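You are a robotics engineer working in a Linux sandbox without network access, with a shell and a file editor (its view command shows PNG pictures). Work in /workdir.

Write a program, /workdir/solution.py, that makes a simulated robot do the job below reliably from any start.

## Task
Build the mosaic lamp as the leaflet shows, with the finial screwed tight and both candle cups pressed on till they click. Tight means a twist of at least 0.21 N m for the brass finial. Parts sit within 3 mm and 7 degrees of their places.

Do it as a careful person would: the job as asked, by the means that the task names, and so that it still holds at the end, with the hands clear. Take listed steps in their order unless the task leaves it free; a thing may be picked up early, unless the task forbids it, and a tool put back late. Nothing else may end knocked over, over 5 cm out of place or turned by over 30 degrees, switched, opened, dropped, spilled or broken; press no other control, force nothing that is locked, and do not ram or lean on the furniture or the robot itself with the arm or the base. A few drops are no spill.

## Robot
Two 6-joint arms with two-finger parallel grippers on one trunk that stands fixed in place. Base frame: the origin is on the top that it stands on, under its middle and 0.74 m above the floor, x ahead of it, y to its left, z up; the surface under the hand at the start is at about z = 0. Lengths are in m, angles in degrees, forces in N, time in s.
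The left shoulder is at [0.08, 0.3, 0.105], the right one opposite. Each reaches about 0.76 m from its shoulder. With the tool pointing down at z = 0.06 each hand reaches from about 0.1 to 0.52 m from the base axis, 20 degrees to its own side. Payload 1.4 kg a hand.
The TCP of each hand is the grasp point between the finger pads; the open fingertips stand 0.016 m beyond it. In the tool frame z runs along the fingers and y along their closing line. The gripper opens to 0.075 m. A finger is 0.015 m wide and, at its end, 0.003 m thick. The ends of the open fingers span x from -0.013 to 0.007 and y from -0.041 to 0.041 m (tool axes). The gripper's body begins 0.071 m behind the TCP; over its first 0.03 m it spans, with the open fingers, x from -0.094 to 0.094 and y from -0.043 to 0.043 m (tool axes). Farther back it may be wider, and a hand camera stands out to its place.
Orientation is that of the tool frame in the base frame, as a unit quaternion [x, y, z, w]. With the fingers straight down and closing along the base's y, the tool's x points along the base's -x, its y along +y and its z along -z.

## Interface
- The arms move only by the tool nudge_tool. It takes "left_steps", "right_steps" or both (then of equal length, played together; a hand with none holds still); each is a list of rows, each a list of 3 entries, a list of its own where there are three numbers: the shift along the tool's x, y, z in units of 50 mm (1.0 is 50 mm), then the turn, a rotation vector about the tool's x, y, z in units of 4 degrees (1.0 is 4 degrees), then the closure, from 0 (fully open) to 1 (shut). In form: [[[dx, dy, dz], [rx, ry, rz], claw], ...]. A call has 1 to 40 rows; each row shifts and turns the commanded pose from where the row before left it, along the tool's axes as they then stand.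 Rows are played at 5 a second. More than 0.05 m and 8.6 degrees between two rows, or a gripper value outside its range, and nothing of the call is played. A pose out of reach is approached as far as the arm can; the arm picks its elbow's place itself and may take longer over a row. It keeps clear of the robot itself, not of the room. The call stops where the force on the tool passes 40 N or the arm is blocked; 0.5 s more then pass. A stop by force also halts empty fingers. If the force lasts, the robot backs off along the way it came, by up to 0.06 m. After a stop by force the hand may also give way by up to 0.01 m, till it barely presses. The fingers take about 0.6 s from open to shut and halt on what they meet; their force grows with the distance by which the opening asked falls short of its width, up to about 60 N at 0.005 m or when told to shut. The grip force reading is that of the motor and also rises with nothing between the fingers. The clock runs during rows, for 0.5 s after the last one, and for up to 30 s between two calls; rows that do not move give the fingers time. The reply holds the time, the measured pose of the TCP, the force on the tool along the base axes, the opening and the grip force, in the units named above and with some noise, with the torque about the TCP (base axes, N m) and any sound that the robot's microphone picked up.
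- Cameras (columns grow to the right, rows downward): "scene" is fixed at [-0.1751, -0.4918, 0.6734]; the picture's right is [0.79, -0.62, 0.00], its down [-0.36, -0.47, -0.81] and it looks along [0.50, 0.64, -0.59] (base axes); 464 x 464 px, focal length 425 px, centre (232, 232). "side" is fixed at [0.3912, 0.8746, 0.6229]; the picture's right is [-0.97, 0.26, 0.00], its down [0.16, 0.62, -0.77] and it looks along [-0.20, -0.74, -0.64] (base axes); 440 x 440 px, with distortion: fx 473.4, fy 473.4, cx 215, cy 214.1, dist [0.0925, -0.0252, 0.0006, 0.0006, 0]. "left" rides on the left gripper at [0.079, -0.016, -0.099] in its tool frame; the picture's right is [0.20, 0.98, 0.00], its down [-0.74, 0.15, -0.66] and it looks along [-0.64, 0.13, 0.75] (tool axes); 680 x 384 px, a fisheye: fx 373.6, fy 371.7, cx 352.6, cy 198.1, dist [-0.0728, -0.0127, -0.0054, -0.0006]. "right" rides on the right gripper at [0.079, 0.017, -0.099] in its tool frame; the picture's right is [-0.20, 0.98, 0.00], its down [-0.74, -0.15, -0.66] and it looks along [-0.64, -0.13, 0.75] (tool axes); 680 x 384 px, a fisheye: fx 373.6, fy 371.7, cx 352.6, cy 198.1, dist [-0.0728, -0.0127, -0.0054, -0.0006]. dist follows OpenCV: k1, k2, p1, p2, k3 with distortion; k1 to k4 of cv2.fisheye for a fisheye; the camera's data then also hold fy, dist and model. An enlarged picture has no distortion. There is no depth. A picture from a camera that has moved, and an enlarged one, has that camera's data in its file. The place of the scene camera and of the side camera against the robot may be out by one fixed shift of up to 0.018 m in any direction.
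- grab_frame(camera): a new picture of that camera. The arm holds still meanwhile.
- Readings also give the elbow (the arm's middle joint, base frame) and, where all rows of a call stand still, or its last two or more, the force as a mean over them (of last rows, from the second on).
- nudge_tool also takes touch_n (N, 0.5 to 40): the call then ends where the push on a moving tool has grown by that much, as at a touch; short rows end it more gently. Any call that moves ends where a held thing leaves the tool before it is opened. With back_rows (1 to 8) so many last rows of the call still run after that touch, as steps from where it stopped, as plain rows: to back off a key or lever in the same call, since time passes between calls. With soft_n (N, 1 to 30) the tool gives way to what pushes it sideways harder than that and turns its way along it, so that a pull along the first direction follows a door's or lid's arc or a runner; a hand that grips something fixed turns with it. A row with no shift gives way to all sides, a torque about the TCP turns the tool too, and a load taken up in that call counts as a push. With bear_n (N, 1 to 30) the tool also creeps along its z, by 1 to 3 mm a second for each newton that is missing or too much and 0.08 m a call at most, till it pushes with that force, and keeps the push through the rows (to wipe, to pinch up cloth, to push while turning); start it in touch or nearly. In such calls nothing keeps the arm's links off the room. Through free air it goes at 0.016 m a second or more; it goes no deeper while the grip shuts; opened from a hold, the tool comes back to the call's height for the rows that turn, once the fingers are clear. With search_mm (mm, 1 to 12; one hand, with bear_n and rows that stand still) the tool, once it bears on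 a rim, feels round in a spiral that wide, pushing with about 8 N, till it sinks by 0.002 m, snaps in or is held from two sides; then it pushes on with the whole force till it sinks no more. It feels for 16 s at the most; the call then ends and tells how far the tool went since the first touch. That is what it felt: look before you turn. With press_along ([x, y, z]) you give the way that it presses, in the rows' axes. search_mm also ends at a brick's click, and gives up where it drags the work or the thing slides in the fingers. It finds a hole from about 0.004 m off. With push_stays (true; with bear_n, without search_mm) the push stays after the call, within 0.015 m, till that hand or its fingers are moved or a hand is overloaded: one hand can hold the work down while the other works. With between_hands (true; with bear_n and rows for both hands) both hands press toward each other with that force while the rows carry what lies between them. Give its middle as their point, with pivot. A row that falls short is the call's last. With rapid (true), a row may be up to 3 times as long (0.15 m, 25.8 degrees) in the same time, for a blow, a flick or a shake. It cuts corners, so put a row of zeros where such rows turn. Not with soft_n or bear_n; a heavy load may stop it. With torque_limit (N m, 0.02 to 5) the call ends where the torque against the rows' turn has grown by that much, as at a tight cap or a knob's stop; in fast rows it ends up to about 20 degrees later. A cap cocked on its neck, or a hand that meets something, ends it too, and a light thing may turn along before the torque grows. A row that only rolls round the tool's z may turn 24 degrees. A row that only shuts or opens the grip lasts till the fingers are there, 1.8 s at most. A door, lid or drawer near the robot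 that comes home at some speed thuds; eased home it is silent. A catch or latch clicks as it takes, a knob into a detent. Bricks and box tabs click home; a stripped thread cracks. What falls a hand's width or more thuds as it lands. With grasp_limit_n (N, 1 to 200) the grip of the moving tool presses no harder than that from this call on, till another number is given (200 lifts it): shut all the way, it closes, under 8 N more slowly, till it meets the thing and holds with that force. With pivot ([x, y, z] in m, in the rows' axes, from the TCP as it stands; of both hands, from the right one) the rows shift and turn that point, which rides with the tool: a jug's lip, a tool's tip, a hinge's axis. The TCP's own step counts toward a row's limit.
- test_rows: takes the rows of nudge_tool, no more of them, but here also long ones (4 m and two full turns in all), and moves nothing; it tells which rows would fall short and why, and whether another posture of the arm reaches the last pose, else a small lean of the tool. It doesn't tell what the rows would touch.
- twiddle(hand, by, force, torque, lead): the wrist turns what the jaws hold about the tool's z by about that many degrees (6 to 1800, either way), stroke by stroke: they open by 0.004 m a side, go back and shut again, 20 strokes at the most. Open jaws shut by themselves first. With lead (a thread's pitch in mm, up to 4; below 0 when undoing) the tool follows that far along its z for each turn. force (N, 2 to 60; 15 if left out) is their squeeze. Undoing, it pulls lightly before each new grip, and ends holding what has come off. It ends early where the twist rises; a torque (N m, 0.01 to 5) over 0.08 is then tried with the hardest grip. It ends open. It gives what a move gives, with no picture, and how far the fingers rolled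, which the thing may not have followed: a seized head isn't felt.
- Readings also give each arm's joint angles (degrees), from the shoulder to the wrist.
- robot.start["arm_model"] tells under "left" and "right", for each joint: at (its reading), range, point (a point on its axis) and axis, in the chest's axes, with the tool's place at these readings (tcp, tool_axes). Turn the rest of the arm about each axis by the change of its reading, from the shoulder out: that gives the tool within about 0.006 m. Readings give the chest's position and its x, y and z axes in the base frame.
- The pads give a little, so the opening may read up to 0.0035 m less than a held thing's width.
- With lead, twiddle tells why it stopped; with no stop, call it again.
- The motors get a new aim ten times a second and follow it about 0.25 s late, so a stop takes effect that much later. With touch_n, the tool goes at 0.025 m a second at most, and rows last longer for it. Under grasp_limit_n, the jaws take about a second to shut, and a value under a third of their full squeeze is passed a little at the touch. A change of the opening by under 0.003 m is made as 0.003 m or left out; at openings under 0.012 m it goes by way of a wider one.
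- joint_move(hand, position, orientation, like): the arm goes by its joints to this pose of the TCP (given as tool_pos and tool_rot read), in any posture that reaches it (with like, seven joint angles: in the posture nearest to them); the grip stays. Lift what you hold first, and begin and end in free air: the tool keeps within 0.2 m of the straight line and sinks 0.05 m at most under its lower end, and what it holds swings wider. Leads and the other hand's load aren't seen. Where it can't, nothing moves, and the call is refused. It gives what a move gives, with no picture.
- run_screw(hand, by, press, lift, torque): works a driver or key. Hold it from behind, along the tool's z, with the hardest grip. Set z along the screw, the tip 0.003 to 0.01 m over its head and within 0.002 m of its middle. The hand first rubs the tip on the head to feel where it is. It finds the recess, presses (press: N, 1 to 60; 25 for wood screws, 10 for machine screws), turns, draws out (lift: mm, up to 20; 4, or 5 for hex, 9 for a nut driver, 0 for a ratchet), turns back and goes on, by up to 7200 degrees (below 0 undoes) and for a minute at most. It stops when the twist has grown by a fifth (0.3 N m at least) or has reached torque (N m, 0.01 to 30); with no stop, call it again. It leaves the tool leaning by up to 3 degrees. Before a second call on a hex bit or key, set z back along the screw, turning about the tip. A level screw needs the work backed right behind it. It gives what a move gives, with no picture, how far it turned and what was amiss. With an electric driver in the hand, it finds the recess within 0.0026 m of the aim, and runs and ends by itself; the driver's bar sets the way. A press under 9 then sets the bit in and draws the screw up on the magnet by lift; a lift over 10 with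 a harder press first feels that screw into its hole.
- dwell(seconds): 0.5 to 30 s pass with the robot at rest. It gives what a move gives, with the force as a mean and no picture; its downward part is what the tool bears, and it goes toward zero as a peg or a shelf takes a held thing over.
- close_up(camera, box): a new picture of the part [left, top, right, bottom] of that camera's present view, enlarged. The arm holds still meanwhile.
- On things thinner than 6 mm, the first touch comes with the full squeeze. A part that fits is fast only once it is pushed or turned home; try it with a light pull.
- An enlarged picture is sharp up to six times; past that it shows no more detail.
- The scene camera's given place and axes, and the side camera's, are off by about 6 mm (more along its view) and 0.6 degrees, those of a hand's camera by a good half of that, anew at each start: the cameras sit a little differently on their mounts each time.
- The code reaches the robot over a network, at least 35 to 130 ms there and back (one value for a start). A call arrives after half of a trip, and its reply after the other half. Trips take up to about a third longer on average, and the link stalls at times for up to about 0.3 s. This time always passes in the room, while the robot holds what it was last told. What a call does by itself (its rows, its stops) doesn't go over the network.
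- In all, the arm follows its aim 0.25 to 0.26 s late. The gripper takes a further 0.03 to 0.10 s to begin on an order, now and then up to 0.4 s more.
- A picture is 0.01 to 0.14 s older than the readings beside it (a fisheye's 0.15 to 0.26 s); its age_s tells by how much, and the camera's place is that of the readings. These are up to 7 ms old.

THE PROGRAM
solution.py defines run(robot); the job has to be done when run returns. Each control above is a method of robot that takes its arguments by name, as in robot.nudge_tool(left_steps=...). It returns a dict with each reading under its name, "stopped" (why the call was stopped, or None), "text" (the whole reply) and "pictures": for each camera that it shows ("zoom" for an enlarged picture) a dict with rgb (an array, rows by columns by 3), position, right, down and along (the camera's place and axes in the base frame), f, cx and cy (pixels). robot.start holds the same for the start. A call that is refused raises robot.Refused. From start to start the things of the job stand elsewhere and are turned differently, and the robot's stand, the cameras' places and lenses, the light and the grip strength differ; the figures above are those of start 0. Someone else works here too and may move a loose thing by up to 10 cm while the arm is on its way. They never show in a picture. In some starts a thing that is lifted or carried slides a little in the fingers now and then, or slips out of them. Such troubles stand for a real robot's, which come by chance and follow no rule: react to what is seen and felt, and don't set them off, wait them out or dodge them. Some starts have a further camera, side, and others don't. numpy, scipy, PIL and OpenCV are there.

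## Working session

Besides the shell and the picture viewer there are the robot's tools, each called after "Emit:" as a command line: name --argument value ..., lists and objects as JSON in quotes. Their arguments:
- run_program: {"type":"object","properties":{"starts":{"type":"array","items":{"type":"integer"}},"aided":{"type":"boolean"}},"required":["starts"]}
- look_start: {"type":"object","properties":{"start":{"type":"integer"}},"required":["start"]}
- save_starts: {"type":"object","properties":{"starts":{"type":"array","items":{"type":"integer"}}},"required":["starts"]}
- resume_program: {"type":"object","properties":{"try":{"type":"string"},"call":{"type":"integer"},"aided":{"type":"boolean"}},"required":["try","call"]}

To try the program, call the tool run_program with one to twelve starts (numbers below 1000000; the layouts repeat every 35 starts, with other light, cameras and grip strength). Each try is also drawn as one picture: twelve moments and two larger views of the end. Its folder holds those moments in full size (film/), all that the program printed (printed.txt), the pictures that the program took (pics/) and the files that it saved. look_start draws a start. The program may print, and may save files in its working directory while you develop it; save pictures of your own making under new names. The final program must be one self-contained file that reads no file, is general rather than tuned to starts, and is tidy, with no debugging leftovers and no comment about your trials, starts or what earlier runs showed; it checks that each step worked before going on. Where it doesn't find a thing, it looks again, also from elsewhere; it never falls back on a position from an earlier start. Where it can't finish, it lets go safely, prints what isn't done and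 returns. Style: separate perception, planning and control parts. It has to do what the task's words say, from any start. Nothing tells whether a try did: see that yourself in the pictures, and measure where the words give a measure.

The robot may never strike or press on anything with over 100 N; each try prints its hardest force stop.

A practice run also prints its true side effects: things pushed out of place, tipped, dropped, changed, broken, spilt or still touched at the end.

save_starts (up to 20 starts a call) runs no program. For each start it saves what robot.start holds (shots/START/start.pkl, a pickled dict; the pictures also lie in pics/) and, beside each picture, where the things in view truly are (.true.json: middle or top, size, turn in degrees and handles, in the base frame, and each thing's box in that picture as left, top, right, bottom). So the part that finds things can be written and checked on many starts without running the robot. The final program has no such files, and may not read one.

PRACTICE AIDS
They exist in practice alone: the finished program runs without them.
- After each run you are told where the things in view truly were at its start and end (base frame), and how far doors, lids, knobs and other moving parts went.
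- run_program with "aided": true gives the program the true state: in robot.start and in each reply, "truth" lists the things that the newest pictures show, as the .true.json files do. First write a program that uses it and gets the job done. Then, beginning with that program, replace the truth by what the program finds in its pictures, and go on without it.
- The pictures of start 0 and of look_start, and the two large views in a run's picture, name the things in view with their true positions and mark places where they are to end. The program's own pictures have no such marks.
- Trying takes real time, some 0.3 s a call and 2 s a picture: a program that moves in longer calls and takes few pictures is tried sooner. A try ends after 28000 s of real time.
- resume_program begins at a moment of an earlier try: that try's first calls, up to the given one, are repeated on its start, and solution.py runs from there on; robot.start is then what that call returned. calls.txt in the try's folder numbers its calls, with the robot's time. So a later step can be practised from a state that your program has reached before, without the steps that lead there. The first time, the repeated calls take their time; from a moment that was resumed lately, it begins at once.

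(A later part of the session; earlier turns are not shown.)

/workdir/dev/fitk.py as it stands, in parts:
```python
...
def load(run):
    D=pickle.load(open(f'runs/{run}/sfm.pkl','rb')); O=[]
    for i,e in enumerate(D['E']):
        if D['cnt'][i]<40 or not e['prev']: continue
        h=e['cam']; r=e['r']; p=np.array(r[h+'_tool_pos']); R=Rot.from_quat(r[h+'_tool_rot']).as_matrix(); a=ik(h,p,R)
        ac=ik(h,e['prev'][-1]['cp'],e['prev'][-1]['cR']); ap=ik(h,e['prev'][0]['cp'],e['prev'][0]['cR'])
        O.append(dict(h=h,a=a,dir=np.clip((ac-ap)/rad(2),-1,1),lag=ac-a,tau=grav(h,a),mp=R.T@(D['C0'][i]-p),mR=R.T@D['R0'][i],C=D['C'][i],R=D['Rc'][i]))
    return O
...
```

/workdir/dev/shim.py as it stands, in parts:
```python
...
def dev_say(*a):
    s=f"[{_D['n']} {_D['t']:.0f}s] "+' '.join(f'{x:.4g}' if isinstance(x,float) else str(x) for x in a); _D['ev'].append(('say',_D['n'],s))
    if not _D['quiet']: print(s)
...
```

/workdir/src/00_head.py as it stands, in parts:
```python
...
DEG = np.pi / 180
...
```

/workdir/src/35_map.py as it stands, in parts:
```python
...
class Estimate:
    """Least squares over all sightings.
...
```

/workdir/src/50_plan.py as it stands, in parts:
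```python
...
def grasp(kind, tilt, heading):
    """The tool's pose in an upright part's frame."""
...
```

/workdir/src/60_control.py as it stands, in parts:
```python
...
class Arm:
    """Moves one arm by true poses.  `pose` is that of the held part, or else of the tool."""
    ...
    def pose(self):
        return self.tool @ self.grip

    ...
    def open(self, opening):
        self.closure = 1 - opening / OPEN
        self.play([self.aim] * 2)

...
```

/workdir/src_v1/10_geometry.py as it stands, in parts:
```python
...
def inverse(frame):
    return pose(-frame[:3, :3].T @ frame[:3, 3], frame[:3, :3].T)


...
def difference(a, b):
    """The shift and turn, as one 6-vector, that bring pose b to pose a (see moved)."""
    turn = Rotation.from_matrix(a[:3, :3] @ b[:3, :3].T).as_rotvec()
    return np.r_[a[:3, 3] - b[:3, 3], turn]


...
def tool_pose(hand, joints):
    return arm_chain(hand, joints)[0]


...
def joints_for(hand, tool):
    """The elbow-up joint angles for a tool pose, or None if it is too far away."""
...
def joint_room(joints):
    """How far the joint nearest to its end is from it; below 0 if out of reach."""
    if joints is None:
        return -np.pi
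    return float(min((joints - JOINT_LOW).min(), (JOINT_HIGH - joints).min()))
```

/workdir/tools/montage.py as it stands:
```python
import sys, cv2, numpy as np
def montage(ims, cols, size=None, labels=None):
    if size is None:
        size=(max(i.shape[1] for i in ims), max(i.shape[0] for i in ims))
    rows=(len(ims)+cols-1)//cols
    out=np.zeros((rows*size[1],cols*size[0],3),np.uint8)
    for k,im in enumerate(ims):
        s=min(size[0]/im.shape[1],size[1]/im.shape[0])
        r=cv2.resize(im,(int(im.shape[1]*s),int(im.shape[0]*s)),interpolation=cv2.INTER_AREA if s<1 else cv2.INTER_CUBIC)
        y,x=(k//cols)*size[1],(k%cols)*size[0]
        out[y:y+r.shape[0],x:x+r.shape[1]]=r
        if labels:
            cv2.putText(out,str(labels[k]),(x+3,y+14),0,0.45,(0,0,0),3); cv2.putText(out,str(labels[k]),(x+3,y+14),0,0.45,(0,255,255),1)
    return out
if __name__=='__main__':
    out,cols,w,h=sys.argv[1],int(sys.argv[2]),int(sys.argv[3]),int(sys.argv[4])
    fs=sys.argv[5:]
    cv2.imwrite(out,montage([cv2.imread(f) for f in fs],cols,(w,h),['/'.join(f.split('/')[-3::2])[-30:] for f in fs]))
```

```bash
cd /workdir && cat src/50_plan* src/60_control*
```

```text
# ======================================================================================
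# Planning: what goes where, how it is held, and the way there
# ======================================================================================

@dataclass(frozen=True)
class Hold:
    """How a kind of part is held, in mm above its bottom, and how hard, in N."""
    width: float
    pinch: float      # where the pads touch it
    tips: float       # how low the fingertips go
    force: float


HOLDS = {"bell": Hold(56, 5.5, 1.5, 30), "blue bead": Hold(42, 17, 7, 25),
         "collar": Hold(34, 6, 1.5, 25), "bracket": Hold(27, 8, 2, 40),
         "red bead": Hold(31, 12, 4, 25), "finial": Hold(28, 11, 2.5, 22),
         "cup": Hold(56, 21, 12, 40), "candle": Hold(36, 23, 14, 12),
         "shade": Hold(58, 34, 24, 12)}


@dataclass(frozen=True)
class Step:
    """A step of the leaflet.  Its part goes on the base part, in whose frame (mm) its bottom
    first meets the base at height `entry` and comes to rest at height `seat`."""
    part: int
    base: int
    entry: float
    seat: float
    x: float = 0.0

    @property
    def rise(self):
        return (self.entry - self.seat) * MM

    @property
    def hover(self):
        """How far over its seat the part is held for the camera to see both it and the base."""
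        return self.rise + (0.015 if KINDS[self.base] == "foot" else 0.027)


KINDS = ("foot", "bell", "blue bead", "collar", "bracket", "red bead", "finial",
         "cup", "cup", "candle", "candle", "shade", "shade")
STEPS = (Step(1, 0, 159, 29), Step(2, 0, 159, 61), Step(3, 0, 159, 95), Step(4, 0, 159, 107),
         Step(5, 0, 159, 123), Step(6, 0, 159, 147),
         Step(7, 4, 21.5, 12, -PEG_X), Step(8, 4, 21.5, 12, PEG_X),
         Step(9, 7, 20, 16), Step(10, 8, 20, 16), Step(11, 7, 48, 20), Step(12, 8, 48, 20))

# Postures of the left arm, in degrees; the right arm mirrors them.
SURVEY = ((-50, -10, 0, -5, 10, 0), (-65, -40, 30, -15, 20, -110), (-20, -35, 25, -15, 30, -105),
          (35, 10, -20, -10, 20, -110), (-35, 5, -10, -20, -30, 95), (45, -25, 10, -10, -10, 105),
          (45, -30, 20, -25, -25, 110))
PARKED = (25, -25, 10, -5, 0, 0)
PICK_HOVER, SET_HOVER = 0.055, 0.025
TILTS = np.arange(-35, 36, 5) * DEG
PRESSING_TILTS = np.array([11, 14, 17]) * DEG     # these put the wrist right above the part
HEADINGS = np.arange(-180, 180, 10) * DEG
SIDES = unit(np.array([side for side in product((-1.0, 0, 1), repeat=3) if any(side)]))


def posture(hand, degrees):
    mirror = 1 if hand == "left" else -1
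    return np.array(degrees) * DEG * [mirror, 1, 1, 1, mirror, mirror]


def tilts_for(kind):
    return PRESSING_TILTS if kind in ("finial", "cup") else TILTS


def clear_opening(kind):
    return min(HOLDS[kind].width * MM + 0.014, OPEN)


def leaning(tilt, heading):
    """The axes of a tool that points down.  With tilt above 0 its camera is low."""
    return Rotation.from_euler("yz", [np.pi - tilt, heading]).as_matrix()


def grasp(kind, tilt, heading):
    """The tool's pose in an upright part's frame."""
    hold, turn = HOLDS[kind], leaning(tilt, heading)
    pad_x = -2.0 if tilt < 0 else 0.0
    corner = (7 + pad_x) * abs(np.sin(tilt))
    pad = np.array([pad_x, 0, 16 - (hold.pinch - hold.tips - corner) / np.cos(tilt)])
    return pose((UP * hold.pinch - turn @ pad) * MM, turn)


def beside_fingertips(tool, opening):
    """Points on a level arc at each fingertip."""
    tips, across = apply(tool, UP * 16 * MM), tool[:3, 1] * (opening / 2 + 2 * MM)
    return np.array([tips + side * apply(pose(turn=UP * angle), across)
                     for side in (-1, 1) for angle in np.arange(-30, 31, 10) * DEG])


class Body:
    """The room that a hand takes up, with what it carries: convex pieces in the tool's frame."""

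    def __init__(self, opening, load=None):
        half = opening / 2 / MM
        levels = ((16, 3), (3, 5), (-12, 7.3), (-30, 15), (-49, 23), (-60, 23))
        pieces = [[(x, side * (half + y), z) for z, thick in pair
                   for x in (7.5, 0.82 * z - 20.5) for y in (0, thick)]
                  for pair in zip(levels, levels[1:]) for side in (-1, 1)]
        pieces += [list(product(*box)) for box in (
            ((-94, 9), (-half - 34, half + 34), (-58, -78)), ((-94, 4), (-45, 45), (-78, -110)),
            ((-80, -8), (-36, 36), (-110, -200)), ((-10, 75), (-22, 22), (-108, -128)),
            ((68, 102), (-34, 34), (-90, -128)))]
        pieces = [np.array(piece) * MM for piece in pieces]
        self.bulk = np.vstack(pieces[6:])
        if load is not None:
            pieces.append(load)
        self.corners = np.vstack(pieces)
        self.bounds = np.array([(piece @ SIDES.T).max(0) for piece in pieces])

    def distances(self, tool, points):
        """How far the fingertips, and all the rest, are from the nearest point."""
        local = apply(inverse(tool), points)
        local = local[((local > self.corners.min(0) - 0.04) & (local < self.corners.max(0) + 0.04)).all(1)]
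        gaps = ((local @ SIDES.T)[:, None] - self.bounds).max(2).min(0, initial=0.04)
        return gaps[:4].min(), gaps[4:].min()


def solid_points(kind):
    """Points that fill out a part, in its frame."""
    points = SHAPES[kind].hull
    if kind == "foot":
        extra = product((-4, 4), (-4, 4), range(30, 160, 6))
    elif kind == "bracket":
        extra = [(side * x, y, np.interp(x, (22, 33, 42, 58), (12, 24, 24, 10)))
                 for side in (-1, 1) for x in range(14, 68, 4) for y in (-4, 4)]
    else:
        extra = [(0, 0, SHAPES[kind].height / MM)]
    points = np.vstack([points, np.array(list(extra)) * MM])
    return points[np.unique((points / (4 * MM)).round(), axis=0, return_index=True)[1]]


class Room:
    """What a hand has to keep clear of: the parts, the robot's own bases and mast, and
    whatever else may stand on the table beyond the parts, like the leaflet behind the lamp."""

    def __init__(self, scene, without=None):
        self.estimate = scene.estimate
        ring = np.array([(np.cos(a), np.sin(a), 0) for a in np.arange(0, 360, 20) * DEG])
        left, right = (apply(self.estimate.base(hand), ARM_BASE[hand]) * [1, 1, 0] for hand in HANDS)
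        posts = [centre + radius * ring + UP * z
                 for centre, radius, height in ((left, 0.06, 0.16), (right, 0.06, 0.16),
                                                ((left + right) / 2 - [0.06, 0, 0], 0.04, 0.5))
                 for z in np.arange(0, height, 0.025)]
        parts = [apply(scene.place(part), solid_points(part.kind))
                 for part in scene.known() if part is not without]
        self.points = np.vstack(posts + parts + scene.obstacles)
        self.outward = ring
        self.border = (np.reshape(scene.work_area, (-1, 3)) @ ring.T).max(0, initial=-1)

    def clearances(self, body, tool):
        bulk = apply(tool, body.bulk)
        beyond = bulk @ self.outward.T - self.border - 0.065
        ground = np.maximum(np.clip(1.4 * beyond.max(1), 0.014, 0.12),
                            np.clip(1.4 * beyond[:, 0], 0, 0.28) * (self.border[0] > 0))
        tips, rest = body.distances(tool, self.points)
        return tips, min(rest, (bulk[:, 2] - ground).min())

    def ease(self, hand, tool, lifts, body):
        """How well a hand can work straight above a pose; below 0 it can't, near 1 is best."""
        poses = [moved(tool, UP * lift) for lift in lifts]
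        slack = min(joint_room(self.estimate.joints(hand, at)) for at in poses) / DEG - 1
        if slack < 0:
            return -1.0
        tips, rest = np.min([self.clearances(body, at) for at in poses], axis=0) / MM - (0.5, 2)
        if min(tips, rest) < 0:
            return -1.0
        return slack / (slack + 2) * tips / (tips + 1) * rest / (rest + 2)

    def raised(self, hand, joints, height):
        """The joints with the TCP raised to this height, leaning outward as far as that takes."""
        tool = tool_pose(hand, joints)
        tool[2, 3] = max(tool[2, 3], height)
        for _ in range(12):
            found = joints_for(hand, tool)
            if found is None:
                return joints
            excess = found[3] - max(JOINT_HIGH[3] - 2 * DEG, joints[3])
            if excess < 0.05 * DEG:
                break
            tool = moved(tool, 0, -0.7 * excess * arm_chain(hand, found)[2][3])
        return np.clip(found, JOINT_LOW + DEG, JOINT_HIGH - DEG)

    def route(self, hand, start, goal, body):
        """Joint waypoints up, across and down, no higher than is needed to pass clear."""
        def gap(joints):
            return min(self.clearances(body, self.estimate.tool(hand, joints)))

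        wanted, best = min(0.03, gap(start) - 2 * MM, gap(goal) - 2 * MM), None
        low, high = (tool_pose(hand, end)[2, 3] for end in (start, goal))
        for height in max(low, high) + np.arange(0, 0.25, 0.025):
            up, down = ([self.raised(hand, end, z) for z in np.linspace(level, height, 5)]
                        for end, level in ((start, low), (goal, high)))
            across = np.linspace(up[-1], down[-1], 25)
            needed = np.interp(np.arange(25), (0, 5, 19, 24), (wanted, 0.03, 0.03, wanted))
            spare = min(gap(joints) - need for joints, need in zip(across, needed))
            if best is None or spare > best[0]:
                best = spare, up + down[::-1]
            if spare >= 0:
                break
        return best[1]


@dataclass
class Plan:
    hand: str
    pick: np.ndarray      # the tool's pose when it takes the part
    place: np.ndarray     # and when the part is seated
    ease: float


def plan_transfer(room, kind, tilts, source, lift, target, rise):
    """The best way to lift a part off its source and to bring it down from `rise` above its
    target, with one of these tilts; None if there is no way."""
    body, shape, best = Body(clear_opening(kind)), SHAPES[kind], None
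    for hand, tilt in product(HANDS, tilts):
        grasps = [grasp(kind, tilt, heading) for heading in HEADINGS]
        places = np.array([room.ease(hand, target @ g, np.linspace(rise, 0, 3), body)
                           for g in grasps])
        if places.max() < (best.ease if best else 0):
            continue
        picks = np.array([room.ease(hand, source @ g, (0, lift), body) for g in grasps])
        ease = np.outer(picks.clip(0), places.clip(0)) / (1 + 8 * (tilt - 12 * DEG) ** 2)
        if kind == "finial":
            ease *= min((places > 0.1).sum() / 18, 1)
        if shape.turn_period:
            ease[abs(wrap(np.subtract.outer(HEADINGS, HEADINGS), shape.turn_period)) > DEG] = 0
        i, j = np.unravel_index(ease.argmax(), ease.shape)
        if ease[i, j] > (best.ease if best else 0):
            best = Plan(hand, source @ grasps[i], target @ grasps[j], ease[i, j])
            best.dbg = (hand, round(tilt / DEG), round(picks[i], 2), round(places[j], 2))  #DEV
    return best


def plan_setting_down(room, hand, kind, grip, spots):
    """The spots on which a hand can set down what it holds, the easiest first; each is
    given as the part's pose there."""
    body, choices = Body(clear_opening(kind), apply(grip, SHAPES[kind].hull)), []
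    for spot in spots:
        turned = [moved(spot, 0, UP * yaw)
                  for yaw in np.arange(0, 2 * np.pi, SHAPES[kind].turn_period or 10 * DEG)]
        eases = [room.ease(hand, at @ inverse(grip), (2 * MM, SET_HOVER), body) for at in turned]
        choices.append((max(eases), turned[np.argmax(eases)]))
    return [at for ease, at in sorted(choices, key=lambda choice: -choice[0]) if ease > 0]


def plan_search(room, first_hand):
    """Hands and postures that look the table over and are clear of all that stands on it."""
    outlooks = [(hand, posture(hand, np.add(degrees, (aside, 0, 0, 0, 0, 0))))
                for aside in (0, 12) for hand in sorted(HANDS, key=lambda hand: hand != first_hand)
                for degrees in SURVEY]
    return [(hand, joints) for hand, joints in outlooks
            if min(room.clearances(Body(OPEN), room.estimate.tool(hand, joints))) > 0.01]


def plan_views(room, point):
    """Hands and tool poses that look at a point from different sides, the easiest first."""
    body, views = Body(OPEN), []
    for hand, tilt, heading in product(HANDS, (15 * DEG, 30 * DEG), HEADINGS[::2]):
        tool = pose(point, leaning(tilt, heading)) @ pose((-0.01, 0, -0.085))
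        views.append((room.ease(hand, tool, (0, -0.015), body), heading, hand, tool))
    taken = []
    for ease, heading, hand, tool in sorted(views, key=lambda view: -view[0]):
        if ease > 0.1 and all(abs(wrap(heading - other)) > 30 * DEG for other in taken):
            taken.append(heading)
            yield hand, tool


def turning_range(room, hand, target, grip, rise, opening):
    """The least and the greatest yaw to which a hand can turn a part that it holds at target."""
    def limit(way):
        for yaw in way * np.arange(0, 240, 5) * DEG:
            tool = moved(target, 0, UP * (yaw + way * 5 * DEG)) @ inverse(grip)
            if room.ease(hand, tool, (0, rise), body) < 0.1:
                break
        return yaw

    body = Body(opening)
    return limit(-1), limit(1)


# ======================================================================================
# Control: one arm
# ======================================================================================

class Trouble(Exception):
    """Something did not go as planned."""


class Arm:
    """Moves one arm by true poses.  `pose` is that of the held part, or else of the tool."""
    FRICTION_LAG = np.array([0.15, 0.2, 0.2, 0.12, 0.22, 0.2]) * DEG
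    STIFFNESS = np.array([80.0, 80, 80, 10, 10, 10])

    def __init__(self, robot, hand, estimate, reply):
        self.robot, self.hand, self.estimate = robot, hand, estimate
        self.lens = Picture(robot.start["pictures"][hand])
        self.heard = ""
        self.note(reply)
        self.command, self.aim = tool_pose(hand, self.joints), self.joints
        self.trim, self.trend = np.zeros(6), np.zeros(6)
        self.closure = 0.0
        self.part, self.grip = None, np.eye(4)
        self.view, self.frame, self.has_moved = None, None, True

    def call(self, control, **arguments):
        try:
            return getattr(self.robot, control)(**arguments)
        except self.robot.Refused as refusal:
            raise Trouble(f"the robot refused a call: {refusal}") from refusal

    def note(self, reply):
        """Takes in a reply's readings; the tool's pose refines the coarser joint angles."""
        read = {key[len(self.hand) + 1:]: value for key, value in reply.items()
                if key.startswith(self.hand + "_")}
        signs = [-1, 1, 1, 1, 1, 1] if self.hand == "left" else [1, 1, 1, 1, -1, -1]
        joints = (np.delete(read["joint angles"], 2) - [0, 0, 90, 90, 90, 0]) * signs * DEG
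        tool = pose(read["tool_pos"], Rotation.from_quat(read["tool_rot"]).as_matrix())
        weights = np.array([5, 5, 5, 0.7, 0.7, 0.7])
        self.joints = joints + np.linalg.lstsq(
            np.vstack([weights[:, None] * jacobian(self.hand, joints), np.eye(6)]),
            np.r_[weights * difference(tool, tool_pose(self.hand, joints)), np.zeros(6)])[0]
        self.opening = read["opening"]
        self.force, self.moment = np.array(read["contact_force"]), np.array(read["moment"])
        self.heard += reply["text"]

    @property
    def tool(self):
        return self.estimate.tool(self.hand, self.joints, self.view)

    @property
    def pose(self):
        return self.tool @ self.grip

    def reaches(self, goal):
        joints = self.estimate.joints(self.hand, goal @ inverse(self.grip), self.view)
        return joint_room(joints) > -1.5 * DEG

    def joints_at(self, goal):
        if not self.reaches(goal):
            raise Trouble(f"a pose is out of the {self.hand} arm's reach")
        return self.estimate.joints(self.hand, goal @ inverse(self.grip), self.view)

    def play(self, path, pushes=None, **options):
        """Sends a row for each set of joint angles, allowing for friction and for the push
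        (force and torque at `pose`) that each row is to exert.  Tells whether all rows ran."""
        commands, self.has_moved = [], True
        for joints, push in zip(path, np.zeros((len(path), 6)) if pushes is None else pushes):
            self.trend = np.clip(self.trend + (joints - self.aim) / (0.2 * DEG), -1, 1)
            self.aim = joints
            reach = lever(tool_pose(self.hand, joints)[:3, :3] @ self.grip[:3, 3])
            strain = push @ reach @ jacobian(self.hand, joints) / self.STIFFNESS
            joints = joints + self.trim + self.FRICTION_LAG * self.trend + strain
            commands.append(tool_pose(self.hand, np.clip(joints, JOINT_LOW, JOINT_HIGH)))
        for first in range(0, len(commands), 40):
            poses = [self.command] + commands[first:first + 40]
            steps = [difference(inverse(a) @ b, np.eye(4)) for a, b in zip(poses, poses[1:])]
            rows = [[(step[:3] / 0.05).tolist(), (step[3:] / (4 * DEG)).tolist(), self.closure]
                    for step in steps]
            reply = self.call("nudge_tool", **{self.hand + "_steps": rows}, **options)
            self.note(reply)
            self.command = poses[-1]
            dev_move(self, reply)  #DEV
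            if reply["stopped"] or "out of reach" in reply["text"]:
                self.command, self.aim = tool_pose(self.hand, self.joints), self.joints
                if "left the tool" in reply["text"]:
                    self.part, self.grip = None, np.eye(4)
                    raise Trouble("the part slipped out of the fingers")
                return False
        return True

    def follow(self, waypoints, stride):
        """Goes through joint waypoints by up to `stride` a row, starting and ending gently."""
        dense = np.vstack([np.linspace(a, b, 20) for a, b in zip([self.aim] + waypoints, waypoints)])
        tools = [tool_pose(self.hand, joints) for joints in dense]
        steps = np.array([difference(a, b) for a, b in zip(tools, tools[:1] + tools)])
        rows = np.cumsum(np.maximum(np.linalg.norm(steps[:, :3], axis=1) / stride,
                                    np.linalg.norm(steps[:, 3:], axis=1) / (7.3 * DEG)))
        paces = np.r_[0.4, np.ones(max(int(np.ceil(rows[-1] - 1.1)), 0)), 0.5, 0.2]
        marks = np.cumsum(paces) / paces.sum() * rows[-1]
        if not self.play(np.array([np.interp(marks, rows, angles) for angles in dense.T]).T):
            raise Trouble(f"the {self.hand} arm was stopped on its way")

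    def glide(self, goal, stride=0.012):
        """Goes straight to a pose."""
        start = self.estimate.tool(self.hand, self.aim, self.view) @ self.grip
        way = difference(goal, start)
        self.follow([self.joints_at(moved(start, share * way[:3], share * way[3:]))
                     for share in np.linspace(0.1, 1, 10)], stride)

    def rise(self, height):
        """Goes straight up, by this height or as far as the arm can."""
        for lift in np.arange(height, 0, -5 * MM):
            goal = moved(self.pose, UP * lift)
            if self.reaches(goal):
                return self.glide(goal)

    def sink(self, goal, steps):
        """Comes down to a pose in free air by small steps, making up what the soft joints lack."""
        for height in np.arange(steps)[::-1] * 3 * MM:
            self.glide(moved(goal, UP * height))
            self.trim = np.clip(self.trim + 0.5 * (self.aim - self.joints), -2 * DEG, 2 * DEG)

    def rest(self):
        """Waits till the arm stands still."""
        for _ in range(4):
            before = self.joints
            self.play([self.aim])
            if abs(self.joints - before).max() < 0.12 * DEG:
                break

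    def open(self, opening):
        self.closure = 1 - opening / OPEN
        self.play([self.aim] * 2)

    def release(self):
        opening, self.part, self.grip = clear_opening(self.part.kind), None, np.eye(4)
        self.open(opening)

    def shut(self, force):
        self.closure = 1.0
        self.play([self.aim] * 3, grasp_limit_n=force)

    def sees(self, points):
        """Whether the points are near the camera and in its view."""
        seen = apply(inverse(self.tool @ self.estimate.mount(self.hand)), points)
        return self.lens.shows(seen).mean() > 0.7 and length(seen.mean(0)) < 0.3

    def look(self, points=None):
        """Takes a picture; given points in the room, an enlarged one of them where that helps."""
        if self.has_moved:
            self.rest()
            self.frame = None
            self.view, self.has_moved = self.estimate.new_view(self.hand, self.joints), False
        box = None if points is None else self.lens.box_round(
            apply(inverse(self.estimate.camera(self.view)), points))
        if box:
            data = self.call("close_up", camera=self.hand, box=box)["pictures"]["zoom"]
        else:
            self.frame = self.frame or self.call("grab_frame", camera=self.hand)
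            data = self.frame["pictures"][self.hand]
        tool = inverse(self.estimate.mount(self.hand))
        shapes = [(gripper_shape(self.opening), tool)]
        if self.part:
            shapes.append((self.part.shape, tool @ self.grip))
        return Look(Picture(data), self.view, shapes)
```

```bash
cd /workdir && cat src/65_skills* tools/build.py; ls dev runs | head -120; cat dev/lib.py dev/say.sh
```

```text
# ======================================================================================
# Control: joining a held part to the lamp
# ======================================================================================

SEATED = 1.2 * MM
LOOSE_HEIGHT = {"finial": 9 * MM, "cup": 6.8 * MM}    # over its seat, when just set on
THREAD_LENGTH, THREAD_PITCH = 7.6 * MM, 1.25 * MM
TIGHTENING_TWIST = 1.45 * 0.21                        # N m: what is asked, with a margin


def height_over(arm, target):
    return arm.pose[2, 3] - target[2, 3]


def under_part(arm, target):
    """The target, shifted to right under the held part."""
    return moved(target, (arm.pose - target)[:3, 3] * [1, 1, 0])


def lower(arm, target):
    """Lowers the held part till it is at the target or meets something; gives its height."""
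    stroke, aim = 9 * MM, np.inf
    while SEATED < height_over(arm, target) < aim + 3.5 * MM:
        aim = max(height_over(arm, target) - stroke, -2.5 * MM)
        arm.glide(moved(target, UP * aim), stroke / 3)
        stroke = 14 * MM
    dev_say("lowered", difference(arm.pose, target) * DEV_UNITS, arm.force)  #DEV
    return height_over(arm, target)


def draw_off(arm, height):
    """Lifts the held part by light pulls; tells whether it came along all the way."""
    start = arm.pose
    while (risen := height_over(arm, start)) < height - 3 * MM:
        arm.glide(moved(start, UP * (risen + 7 * MM)), 3 * MM)
        dev_say("drawn", difference(arm.pose, start) * DEV_UNITS, arm.force)  #DEV
        if height_over(arm, start) < risen + 3 * MM:
            arm.glide(moved(start, UP * risen))
            return False
    return True


def feel_round(arm, middle, radius):
    """Spirals out and back, with a little twist if the part is not round."""
    swing = 5 * DEG if arm.part.shape.turn_period else 0
    arm.play([arm.joints_at(moved(
        middle, radius * np.sin(np.pi * s) ** 0.5 * np.array([np.cos(19 * s), np.sin(19 * s), 0]),
        UP * swing * np.sin(2 * np.pi * s))) for s in np.linspace(0, 1, 25)[1:]])
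    dev_say("felt", difference(arm.pose, middle) * DEV_UNITS, arm.force)  #DEV


def slide_on(arm, target):
    """Slides the held part down to the target, feeling round where it catches."""
    height = lower(arm, target)
    for radius in (1.8 * MM, 3.2 * MM, 4.5 * MM):
        if height_over(arm, target) > SEATED:
            feel_round(arm, moved(target, UP * (height - 4 * MM)), radius)
            if height_over(arm, target) < height - 2 * MM:
                height = lower(arm, target)
    if height_over(arm, target) > 2 * SEATED:
        raise Trouble(f"the {arm.part.kind} does not go down")


def press_home(arm, target):
    """Presses a cup that sits on its peg harder and harder, till it clicks."""
    def press(forces):
        joints = arm.joints_at(moved(target, UP * height_over(arm, target)))
        arm.play([joints] * len(forces), np.outer(forces, (0, 0, -1, 0, 0, 0)))
        dev_say("press", forces[-1], difference(arm.pose, target) * DEV_UNITS, arm.force, dev_truth("cup", target))  #DEV
        return "snap" in arm.heard or "click" in arm.heard

    target, arm.heard = under_part(arm, target), ""
    for force in range(6, 28, 3):
        if press([force - 2, force - 1, force]):
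            break
        if force >= 15 and height_over(arm, target) > LOOSE_HEIGHT["cup"]:
            break
    if not press(np.linspace(force, 0, 5)[1:]):
        raise Trouble("the cup did not click")


class Screwing:
    """Screws down the held finial, which sits on its thread, by strokes between two yaws."""

    def __init__(self, arm, target, yaws):
        self.arm, self.target = arm, under_part(arm, target)
        self.last_yaw, self.first_yaw = yaws
        self.yaw, self.height = 0.0, height_over(arm, target)

    def turn(self, yaw, step=7 * DEG, push=0.0, **options):
        """Turns the hand about the stem; tells whether it got all the way."""
        yaws = np.linspace(self.yaw, yaw, 2 + int(abs(yaw - self.yaw) / step))[1:]
        poses = [moved(self.target, UP * self.height, UP * angle) for angle in yaws]
        arrived = self.arm.play([self.arm.joints_at(at) for at in poses],
                                np.tile((0, 0, -push, 0, 0, 0), (len(poses), 1)), **options)
        middle = (self.yaw + yaw) / 2
        self.yaw = yaw if arrived else middle + wrap(self.yaw_as_read() - middle)
        return arrived

    def yaw_as_read(self):
        return yaw_of(inverse(self.target) @ self.arm.pose)

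    def relax(self):
        """Takes the strain off the finial."""
        self.turn(self.yaw + wrap(self.yaw_as_read() - self.yaw))

    def swing_back(self, yaw):
        self.arm.open(HOLDS["finial"].width * MM + 0.01)
        self.turn(yaw)

    def run_down(self):
        """Turns the finial with a light grip till it meets its seat."""
        stroke = (self.first_yaw - self.last_yaw) / (2 * np.pi)
        self.turn(self.first_yaw, push=1)
        for _ in range(int((THREAD_LENGTH / THREAD_PITCH + 3) / stroke)):
            self.arm.shut(HOLDS["finial"].force)
            is_free = self.turn(self.last_yaw, push=2, torque_limit=0.12)
            dev_say("turned", is_free, self.height / MM, difference(self.arm.pose, self.target)[:3] / MM, self.arm.moment[2], self.arm.opening, dev_truth("finial", self.target))  #DEV
            if height_over(self.arm, self.target) > LOOSE_HEIGHT["finial"] + SEATED:
                raise Trouble("the finial does not take its thread")
            sunk = THREAD_PITCH * (self.first_yaw - self.yaw) / (2 * np.pi)
            self.height = max(min(self.height, THREAD_LENGTH) - sunk, 0)
            if not is_free and (self.height < 1.5 * MM or sunk < 0.1 * MM):
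                return
            self.swing_back(self.first_yaw)
        raise Trouble("the finial does not come to its seat")

    def twists(self, count):
        """Turns on by small steps, and gives the twist that is read after each."""
        for _ in range(count):
            self.turn(self.yaw - 3 * DEG, 1.1 * DEG, push=2 * (self.arm.closure == 1))
            dev_say("twist", self.arm.moment[2], wrap(self.yaw_as_read() - self.yaw) / DEG, self.arm.opening, dev_truth("finial", self.target)[3:], dev_truth("bracket", self.target)[3:], dev_truth("foot", self.target))  #DEV
            yield self.arm.moment[2]

    def tighten(self):
        """Draws the finial tight with a hard grip, allowing for the wrist's own friction."""
        steps = min(int((self.first_yaw - self.last_yaw) / (3 * DEG)), 26)
        for force in (48, 60, 60):
            self.swing_back((self.first_yaw + self.last_yaw + 3 * DEG * steps) / 2)
            friction, twists = np.mean(list(self.twists(6))[1:]), []
            self.arm.shut(force)
            for twist in self.twists(steps - 6):
                twists.append(twist - friction)
                if sum(twists[-3:]) / 3 > TIGHTENING_TWIST:
                    return self.relax()
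            self.relax()
        raise Trouble("the finial does not draw tight")


"""build.py final | dev [extra.py] | resume RUN STEP extra.py"""
import sys,glob,pickle,zlib,base64
src=''.join(open(f).read() for f in sorted(glob.glob('/workdir/src/*.py'))); a=sys.argv[1:]
if a[0]=='final':
    out=''.join(l for l in src.splitlines(True) if '#DEV' not in l)
else:
    ck=None; extra=a[1:]
    if a[0]=='resume':
        n,b=pickle.load(open(f'/workdir/runs/{a[1]}/log.pkl','rb'))['ck'][int(a[2])]; ck=(int(a[2]),n,base64.b64encode(zlib.compress(b))); extra=a[3:]; print('resume at call',n)
    out=src+''.join(open(f).read() for f in extra)+f'\n_CK={ck!r}\n'+open('/workdir/dev/shim.py').read()
compile(out,'solution.py','exec'); open('/workdir/solution.py','w').write(out); print(len(out.splitlines()),'lines')
dev:
base0.py
e1.py
e2.py
e3.py
ed.py
fing.py
fitk.py
fits.py
lib.py
moves.py
prof.py
prof2.py
prof3.py
rect.py
say.sh
sfm.py
shim.py
survey.py
t_conf.py
t_cup.py
t_det.py
t_grip.py
t_line.py
t_map.py
t_plan.py
t_s.py
t_surv.py
t_tw.py
x_go.py
x_old.py
x_screw.py
x_strip.py

runs:
003_start0
004_start1
004_start9
005_start9
006_start9
007_start1
007_start9
008_start1
008_start3
008_start4
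008_start5
008_start7
008_start9
009_start3
010_start10
010_start3
010_start7
011_start7
012_start7
013_start11
013_start12
013_start13
013_start14
013_start15
013_start2
import sys,glob,pickle; sys.path[:0]=['/workdir/tools','/workdir/dev']
from montage import montage
for _f in sorted(glob.glob('/workdir/src/*.py')): exec(compile(open(_f).read(),_f,'exec'))
np.set_printoptions(precision=2,suppress=True,linewidth=200)
def draw(pic,fits,S=1,crop=None,extra=()):
    im=cv2.resize(pic.rgb[...,::-1],None,fx=S,fy=S,interpolation=cv2.INTER_CUBIC); allp=[]
    for f in fits:
        if f is None: continue
        o,px,n,way,st,w=f.dbg[:6]; p=(o.at(f.pose)[0]+.5)*S-.5; allp.append(p)
        for a,b in zip(p,w): cv2.circle(im,tuple((a*16).astype(int)),14,(0,255,0) if b>.35 else (255,0,255),-1,cv2.LINE_AA,4)
    for P in extra:
        for a in (pic.project(P)+.5)*S-.5: cv2.circle(im,tuple((a*16).astype(int)),14,(255,255,0),-1,cv2.LINE_AA,4)
    if crop and allp:
        p=np.vstack(allp); lo=np.maximum(p.min(0)-crop,0).astype(int); hi=(p.max(0)+crop).astype(int); im=im[lo[1]:hi[1],lo[0]:hi[0]]
    return im
_CK=None; exec(open('/workdir/dev/shim.py').read()); np.set_printoptions(precision=2)

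_LOGS={}
def log_of(run):
    if run not in _LOGS:
        L=_LOGS[run]=pickle.load(open(f'/workdir/runs/{run}/log.pkl','rb')); L['C']={c[0]:c for c in L['calls']}
        ns=[c[0] for c in L['calls'] if c[1] in('grab_frame','close_up') and 'refused' not in c[3]]
        fs=sorted([f for f in glob.glob(f'/workdir/runs/{run}/pics/*.png') if '/000_' not in f],key=lambda f:int(f.split('/')[-1].split('_')[0]))
        L['pic']=dict(zip(ns,fs[-len(ns):]))
    return _LOGS[run]
def picture_of(run,n):
    L=log_of(run); c=L['C'][n]; d=dict(c[3]['pictures']['zoom' if c[1]=='close_up' else c[2]['camera']]); d['rgb']=cv2.imread(L['pic'][n])[...,::-1].copy(); p=Picture(d); p.call=n; return p
def job_of(run,step):
    _D['robot']=None; job=_U(_io.BytesIO(log_of(run)['ck'][step][1])).load(); job.scene.estimate.improve(); return job
_JOBS={}
def context_of(run,n):
    """picture, true camera pose, hand screens"""
    L=log_of(run)
    if run not in _JOBS: _JOBS[run]=job_of(run,max(L['ck']))
    est=_JOBS[run].scene.estimate; h=L['C'][n][2]['camera']; q=[e[3]['q'] for e in L['ev'] if e[0]=='move' and e[2]==h and e[1]<n][-1]
    return picture_of(run,n), est.tool(h,q)@est.mount(h), [(gripper_shape([c[3][h+'_opening'] for c in L['calls'] if c[0]<=n and h+'_opening' in c[3]][-1]),inverse(est.mount(h)))]
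#!/bin/bash
# say.sh RUN [grep -v pattern]
grep -v "^ ${2:+\|$2}" /workdir/runs/$1/say.txt | sed 's/  */ /g; s/, /,/g; s/\[ /[/g; s/ \]/]/g; s/\. / /g; s/\.\]/]/g; s/ [0-9]*s\]/]/' | cut -c1-200
```

```bash
cd /workdir && cat dev/shim.py dev/ed.py dev/t_surv.py dev/x_old.py dev/x_go.py dev/fits.py dev/moves.py; ls shots | wc -l; ls shots/0; ls shots/0/pics; du -sh runs; df -h . | tail -1
```

```text
# ---------------- dev shim ----------------
import pickle as _pk, io as _io, time as _time, traceback as _tb, zlib as _zl, base64 as _b64
DEV_UNITS=np.array([1e3,1e3,1e3,57.3,57.3,57.3]); _D=dict(calls=[],ev=[],n=0,t=0.,ck={},quiet=True)
np.set_printoptions(precision=1,suppress=True,linewidth=200)
def dev_say(*a):
    s=f"[{_D['n']} {_D['t']:.0f}s] "+' '.join(f'{x:.4g}' if isinstance(x,float) else str(x) for x in a); _D['ev'].append(('say',_D['n'],s))
    if not _D['quiet']: print(s)
def dev_fit(look,name,fit,sur):
    o,px,n,way,st,w=fit.dbg[:6]
    _D['ev'].append(('fit',getattr(look.picture,'call',-1),name,fit.score,fit.seen,sur,o.at(fit.pose)[0].astype(np.float32),w.astype(np.float16),fit.pose))
    if _D.get('live'): del fit.dbg
def dev_move(arm,reply):
    _D['ev'].append(('move',_D['n'],arm.hand,dict(cmd=arm.command,aim=arm.aim,q=arm.joints,trim=arm.trim,tool=arm.tool,grip=arm.grip,goal=arm.estimate.tool(arm.hand,arm.aim,arm.view))))
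def dev_truth(kind,near):
    key={'blue bead':'blue eye','candle':'votive','shade':'mosaic shade'}.get(kind,kind)
    T=[t for t in (_D['calls'][-1][3].get('truth') or []) if key in t['name']]
    if not T: return ''
    t=min(T,key=lambda t:length(np.array(t['centre'])-near[:3,3])); return [round(t['centre'][0]*1e3),round(t['centre'][1]*1e3),round(t['foot_top_z'][0]*1e3),round(t['yaw']),t['tilt']]
def dev_scene(job):
    sc=job.scene; est=sc.estimate
    dev_say('scene',*[f"{p.kind}:{(sc.place(p)[:3,3]/MM) if p.mark else None}" for p in sc.parts],'yaws',*[yaw_of(sc.place(p))/DEG for p in sc.known() if p.shape.turn_period])
    for h in HANDS:
        x=est.values[est.arms[h]]; dev_say(h,'off',x[:6]/DEG,'base',x[12:15]/MM,x[15:18]/DEG,'mount',x[18:21]/MM)
class _P(_pk.Pickler):
    def persistent_id(s,o):
        if isinstance(o,type) and globals().get(o.__name__) is o and o.__module__==Job.__module__: return o.__name__
        if isinstance(o,_Log): return '_robot'
class _U(_pk.Unpickler):
    def persistent_load(s,n): return _D['robot'] if n=='_robot' else globals()[n]
def dev_checkpoint(job,step):
    f=_io.BytesIO()
    for a in job.arms.values(): a.lens.rgb=None; a.heard=''; a.frame=None
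    est=job.scene.estimate; S=est.spread; est.spread=None; _P(f).dump(job); est.spread=S
    _D['ck'][STEPS.index(step)]=(_D['n'],f.getvalue()); dev_say('== step',STEPS.index(step),KINDS[step.part],'real %.0f'%(_time.time()-_D['t0']))
_Pi=Picture.__init__
def _pinit(s,data): _Pi(s,data); s.call=_D['n']
Picture.__init__=_pinit
_KNOWN=('time','left','right','chest')
class _Log:
    def __init__(s,r): s._r=r; s.start=r.start; s.Refused=r.Refused; _D['calls'].append((_D['n'],'start',{},s._slim(r.start)))
    def _slim(s,r): return {k:({c:{a:b for a,b in p.items() if a!='rgb'} for c,p in v.items()} if k=='pictures' else v) for k,v in r.items()}
    def __getattr__(s,name):
        def call(**k):
            _D['n']+=1
            try: r=getattr(s._r,name)(**k)
            except s.Refused as e: _D['calls'].append((_D['n'],name,k,{'refused':str(e)})); dev_say('REFUSED',name,str(e)); raise
            _D['calls'].append((_D['n'],name,k,s._slim(r))); _D['t']=r.get('time',_D['t'])
            odd=[l for l in r['text'].split('\n') if l and not l.startswith(_KNOWN)]
            if odd and name not in('grab_frame','close_up'): dev_say('TEXT',' | '.join(odd)[:260])
            return r
        return call
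_run=run
def run(robot):
    _D['t0']=_time.time(); _D['live']=True
    if _CK: _D['n']=_CK[1]
    _D['robot']=R=_Log(robot)
    try:
        if _CK:
            job=_U(_io.BytesIO(_zl.decompress(_b64.b64decode(_CK[2])))).load(); job.scene.estimate.improve(); dev_resume(job,_CK[0])
        else: _run(R)
    except Exception: dev_say('EXC',_tb.format_exc()[-700:])
    _pk.dump({k:_D[k] for k in('calls','ev','ck')},open('log.pkl','wb')); S=[e[2] for e in _D['ev'] if e[0]=='say']; open('say.txt','w').write('\n'.join(S)+'\n'); print(S[-1][-300:],'| real %.0f s'%(_time.time()-_D['t0']))

def sub(f,a,b,n=1):
    s=open('/workdir/src/'+f).read(); assert s.count(a)>=1,(f,a); open('/workdir/src/'+f,'w').write(s.replace(a,b) if n==0 else s.replace(a,b,n))
def between(f,a,b,new):
    s=open('/workdir/src/'+f).read(); i=s.index(a); j=s.index(b,i) if b else len(s); open('/workdir/src/'+f,'w').write(s[:i]+new+s[j:])
exec(open('dev/lib.py').read())
exec(open('dev/fits.py').read().split('\n',2)[2])
run=sys.argv[1]; L=log_of(run); n0=L['ck'][0][0]
ns=[n for n in L['pic'] if n<=n0 and L['C'][n][1]=='grab_frame' and L['C'][n][2]['camera']==sys.argv[2]]
sheet([shot(run,n) for n in ns],'/tmp/a.png',H=318)

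def dev_patch(job,k):
    sc=job.scene
    for p in sc.parts[:k+1]: p.built_in=True
    for a in job.arms.values(): a.has_moved=True
    if not hasattr(sc,'foot'):
        sc.foot=sc.parts[0]; sc.obstacles=[]
        for p,w in zip(sc.parts[:7],sc.work_area): p.home=sc.estimate.new_mark(pose(w),[1e-4]*6)
        for p in sc.parts[7:]: p.home=p.mark

def dev_resume(job,k):
    dev_patch(job,k)
    for step in STEPS[k:]:
        dev_checkpoint(job, step)
        job.carry_out(step)
    job.withdraw()
"""fits.py out RUN call[,call...] [RUN calls ...] : pictures with logged fits"""
import sys; exec(open('/workdir/dev/lib.py').read())
import os
def shot(run,n,L={},marks=True):
    L[run]=log_of(run)
    f=L[run]['pic'][n]; im=cv2.imread(f); k=0
    for e in L[run]['ev']:
        if e[0]=='fit' and e[1]==n:
            if marks:
                for a,b in zip(e[6],e[7]): cv2.circle(im,tuple((a*16).astype(int)),14,(0,255,0) if b>.35 else (255,0,255),-1,cv2.LINE_AA,4)
            k+=1; cv2.putText(im,f'{n} {e[2]} {e[3]:.2f} {e[4]:.2f} {e[5]:.1f}',(4,16*k),0,.5,(0,0,0),3); cv2.putText(im,f'{n} {e[2]} {e[3]:.2f} {e[4]:.2f} {e[5]:.1f}',(4,16*k),0,.5,(255,255,255),1)
    return im
def sheet(ims,out,H=420,W=1700):
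    ims=[cv2.resize(i,(int(i.shape[1]*H/i.shape[0]),H),interpolation=cv2.INTER_AREA) for i in ims]; rows=[[]]
    for i in ims:
        if sum(j.shape[1] for j in rows[-1])+i.shape[1]>W: rows.append([])
        rows[-1].append(i)
    rows=[np.hstack(r) for r in rows]; w=max(r.shape[1] for r in rows)
    cv2.imwrite(out,np.vstack([np.pad(r,((0,0),(0,w-r.shape[1]),(0,0))) for r in rows]))
if __name__=='__main__' and sys.argv[0].endswith('fits.py'):
    a=sys.argv[2:]; sheet([shot(r,int(n),marks=not os.environ.get('PLAIN')) for r,ns in zip(a[::2],a[1::2]) for n in ns.split(',')],sys.argv[1],int(os.environ.get('H',420)))
import sys; exec(open('/workdir/dev/lib.py').read())
L=pickle.load(open(f'/workdir/runs/{sys.argv[1]}/log.pkl','rb')); a,b=int(sys.argv[2]),int(sys.argv[3])
C={c[0]:c for c in L['calls']}
for e in L['ev']:
    if e[0]=='move' and a<=e[1]<=b:
        d=e[3]; h=e[2]; qc=joints_for(h,d['cmd']); r=C[e[1]][3]
        print(e[1],len(C[e[1]][2][h+'_steps']),'q',(d['q']/DEG).round(1),'cmd-q',(qc-d['q'])/DEG,'aim-q',(d['aim']-d['q'])/DEG,'F',r[h+'_contact_force'],'M',r[h+'_moment'])
40
pics
start.pkl
000_left.json
000_left.png
000_left.true.json
000_right.json
000_right.png
000_right.true.json
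000_scene.json
000_scene.png
000_scene.true.json
000_side.json
000_side.png
000_side.true.json
1.2G	runs
/dev/vda        252G  2.8G   79G   4% /
```

View /workdir/start0/pics/000_scene.png

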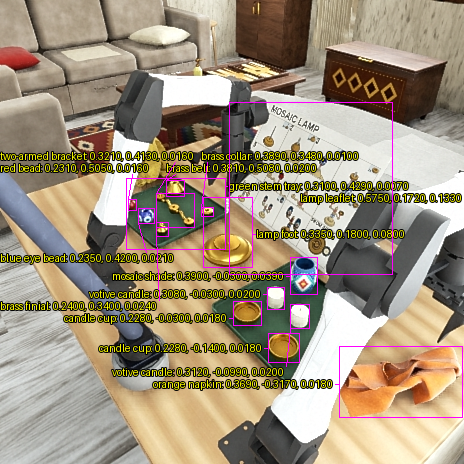

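```bash
cd /workdir && dev/say.sh 013_start11 | tail -22; cat dev/t_cup.py; python3 - <<'E'
import json,glob
for s in range(35):
    seen={}
    for f in glob.glob(f'shots/{s}/pics/*.true.json'):
        d=json.load(open(f))
        d=d if isinstance(d,list) else d.get('things',d)
        for t in d:
            if 'cup' in t['name'] and 'candle' in t['name'] or 'bead' in t['name'] or 'finial' in t['name']:
                seen[(t['name'][:10],round(t['centre'][0],3),round(t['centre'][1],3))]=1
    print(s,sorted(seen,key=lambda k:k[1])[:3])
E
```

```text
[323] twist 0.14 2.335 0.0271 [43,0] [-91,0] [285,-70,0,-90,0]
[324] twist 0.28 2.483 0.0271 [40,0] [-91,0] [285,-70,0,-90,0]
[325] twist 0.32 2.845 0.0271 [37,0] [-91,0] [285,-70,0,-90,0]
[326] twist 0.35 2.823 0.0271 [35,0] [-91,0] [285,-70,0,-90,0]
[332] placed 1 [-0.9 0.1 -0.1 0.3 0.2 -0] [285,-70,148,35,0]
[332] == step 6 cup real 1064
[332] plan cup right 14 0.44 0.74
[337] TROUBLE the right arm was stopped on its way [187,-284,4,90,0]
[340] plan cup right 14 0.41 0.74
[345] TROUBLE the right arm was stopped on its way [187,-284,4,90,0]
[348] plan cup right 14 0.39 0.74
[353] TROUBLE the right arm was stopped on its way [187,-284,4,90,0]
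[356] plan cup right 14 0.38 0.74
[361] TROUBLE the right arm was stopped on its way [187,-284,4,90,0]
[364] plan cup right 14 0.37 0.74
[369] TROUBLE the right arm was stopped on its way [187,-284,4,90,0]
[372] plan cup right 14 0.36 0.74
[377] TROUBLE the right arm was stopped on its way [187,-284,4,90,0]
[380] plan cup right 14 0.35 0.74
[385] TROUBLE the right arm was stopped on its way [187,-284,4,90,0]
[388] plan cup right 14 0.34 0.74
[393] TROUBLE the right arm was stopped on its way [187,-284,4,90,0]
exec(open('dev/lib.py').read())
for run in ('010_start3','010_start10'):
    job=job_of(run,6); sc=job.scene
    print(run,[ (p.kind,(sc.place(p)[:3,3]/MM).round()) if p.mark else None for p in sc.parts[7:]], sc.place(sc.parts[0])[:3,3]/MM, sc.estimate.values[sc.estimate.arms['right'][:6]]/DEG)
    room=Room(sc); body=Body(clear_opening('cup'))
    for s in STEPS[6:8]:
        p=sc.parts[s.part]
        if not p.mark: continue
        src=sc.place(p); T=job.target(s); ar=room.without(src[:3,3],0.0295)
        for hand in HANDS:
          for t in range(-35,36,5):
            gs=[grasp('cup',t*DEG,h) for h in HEADINGS]
            pk=np.array([ar.ease(hand,src@g,(0,PICK_HOVER),body) for g in gs]); pk0=np.array([ar.ease(hand,src@g,(0,.015),body) for g in gs]); jr=np.array([joint_room(sc.estimate.joints(hand,src@g)) for g in gs])
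            pl=np.array([ar.ease(hand,T@g,np.linspace(s.hover,0,3),body) for g in gs])
            if pk.max()>0 or jr.max()>0: print(s.part,hand,t,'pick %.2f h=%d'%(pk.max(),HEADINGS[pk.argmax()]/DEG),'low %.2f'%pk0.max(),'jr %.0f h=%d'%(jr.max()/DEG,HEADINGS[jr.argmax()]/DEG),'place %.2f'%pl.max())
0 [('candle cup', 0.228, -0.03), ('candle cup', 0.228, -0.14), ('red bead', 0.231, 0.505)]
1 [('candle cup', 0.206, -0.141), ('candle cup', 0.21, -0.031), ('blue eye b', 0.235, 0.44)]
2 [('candle cup', 0.212, -0.036), ('candle cup', 0.217, -0.146), ('blue eye b', 0.235, 0.44)]
3 [('candle cup', 0.178, -0.28), ('candle cup', 0.178, -0.39), ('blue eye b', 0.185, 0.19)]
4 [('candle cup', 0.165, -0.39), ('candle cup', 0.167, -0.28), ('blue eye b', 0.185, 0.19)]
5 [('candle cup', 0.178, -0.28), ('candle cup', 0.178, -0.39), ('blue eye b', 0.185, 0.19)]
6 [('blue eye b', 0.185, 0.19), ('red bead', 0.185, 0.275), ('brass fini', 0.185, 0.11)]
7 [('candle cup', 0.222, -0.148), ('candle cup', 0.223, -0.038), ('blue eye b', 0.235, 0.44)]
8 [('candle cup', 0.178, -0.28), ('candle cup', 0.178, -0.39), ('blue eye b', 0.185, 0.19)]
9 [('candle cup', 0.178, -0.28), ('candle cup', 0.178, -0.39), ('blue eye b', 0.185, 0.19)]
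10 [('candle cup', 0.178, -0.28), ('candle cup', 0.178, -0.39), ('blue eye b', 0.185, 0.19)]
11 [('blue eye b', 0.185, 0.19), ('red bead', 0.185, 0.275), ('brass fini', 0.185, 0.11)]
12 [('candle cup', 0.178, -0.28), ('candle cup', 0.178, -0.39), ('blue eye b', 0.185, 0.19)]
13 [('candle cup', 0.178, -0.28), ('candle cup', 0.178, -0.39), ('blue eye b', 0.185, 0.19)]
14 [('candle cup', 0.179, -0.28), ('candle cup', 0.181, -0.39), ('blue eye b', 0.185, 0.19)]
15 [('candle cup', 0.18, -0.277), ('candle cup', 0.182, -0.387), ('blue eye b', 0.185, 0.19)]
16 [('candle cup', 0.178, -0.338), ('candle cup', 0.184, -0.228), ('blue eye b', 0.185, 0.19)]
17 [('candle cup', 0.183, -0.392), ('blue eye b', 0.185, 0.19), ('red bead', 0.185, 0.275)]
18 [('candle cup', 0.17, -0.387), ('candle cup', 0.172, -0.277), ('blue eye b', 0.185, 0.19)]
19 [('candle cup', 0.221, -0.137), ('candle cup', 0.223, -0.027), ('blue eye b', 0.235, 0.44)]
20 [('candle cup', 0.174, -0.28), ('candle cup', 0.178, -0.39), ('blue eye b', 0.185, 0.19)]
21 [('candle cup', 0.171, -0.243), ('candle cup', 0.177, -0.353), ('blue eye b', 0.185, 0.19)]
22 [('blue eye b', 0.185, 0.19), ('red bead', 0.185, 0.275), ('brass fini', 0.185, 0.11)]
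23 [('candle cup', 0.17, -0.379), ('candle cup', 0.178, -0.269), ('blue eye b', 0.185, 0.19)]
24 [('candle cup', 0.163, -0.37), ('candle cup', 0.166, -0.26), ('blue eye b', 0.185, 0.19)]
25 [('candle cup', 0.229, -0.031), ('candle cup', 0.229, -0.141), ('blue eye b', 0.235, 0.44)]
26 [('candle cup', 0.167, -0.275), ('candle cup', 0.169, -0.385), ('blue eye b', 0.185, 0.19)]
27 [('candle cup', 0.169, -0.369), ('candle cup', 0.18, -0.259), ('blue eye b', 0.185, 0.19)]
28 [('candle cup', 0.166, -0.282), ('candle cup', 0.166, -0.392), ('blue eye b', 0.185, 0.19)]
29 [('candle cup', 0.167, -0.384), ('candle cup', 0.172, -0.274), ('blue eye b', 0.185, 0.19)]
30 [('candle cup', 0.166, -0.286), ('candle cup', 0.171, -0.396), ('blue eye b', 0.185, 0.19)]
31 [('candle cup', 0.178, -0.28), ('candle cup', 0.178, -0.39), ('blue eye b', 0.185, 0.19)]
32 [('candle cup', 0.165, -0.39), ('candle cup', 0.168, -0.28), ('blue eye b', 0.185, 0.19)]
33 [('candle cup', 0.166, -0.382), ('candle cup', 0.171, -0.272), ('blue eye b', 0.185, 0.19)]
34 [('candle cup', 0.184, -0.362), ('blue eye b', 0.185, 0.19), ('red bead', 0.185, 0.275)]
```

```bash
cd /workdir && cat > dev/x_probe.py <<'E'

def run(robot):
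    import pickle
    est=Estimate(); r=robot.dwell(seconds=.5); arm=Arm(robot,'right',est,r); out=[]
    rng=np.random.default_rng(1); T0=tool_pose('right',arm.joints)
    while len(out)<900:
        p=np.array([rng.uniform(.12,.24),rng.uniform(-.42,-.12),rng.choice([.004,.03,.059])]); t=rng.uniform(-38,30)*DEG; h=rng.uniform(-180,180)*DEG
        T=pose(p)@grasp('cup',t,h); q=joints_for('right',T)
        if joint_room(q)<0: continue
        poses=[T0]+[tool_pose('right',x) for x in np.linspace(arm.joints,q,5)[1:]]
        steps=[difference(inverse(a)@b,np.eye(4)) for a,b in zip(poses,poses[1:])]
        rows=[[(s[:3]/.05).tolist(),(s[3:]/(4*DEG)).tolist(),0.05] for s in steps]
        try: tx=robot._r.test_rows(right_steps=rows)['text']
        except Exception as e: tx='EXC '+str(e)
        out.append((p,t,h,q,tx))
    pickle.dump(out,open('probe.pkl','wb')); dev_say(out[0][4])
E
python3 tools/build.py dev dev/x_probe.py
```

```text
2009 lines
```

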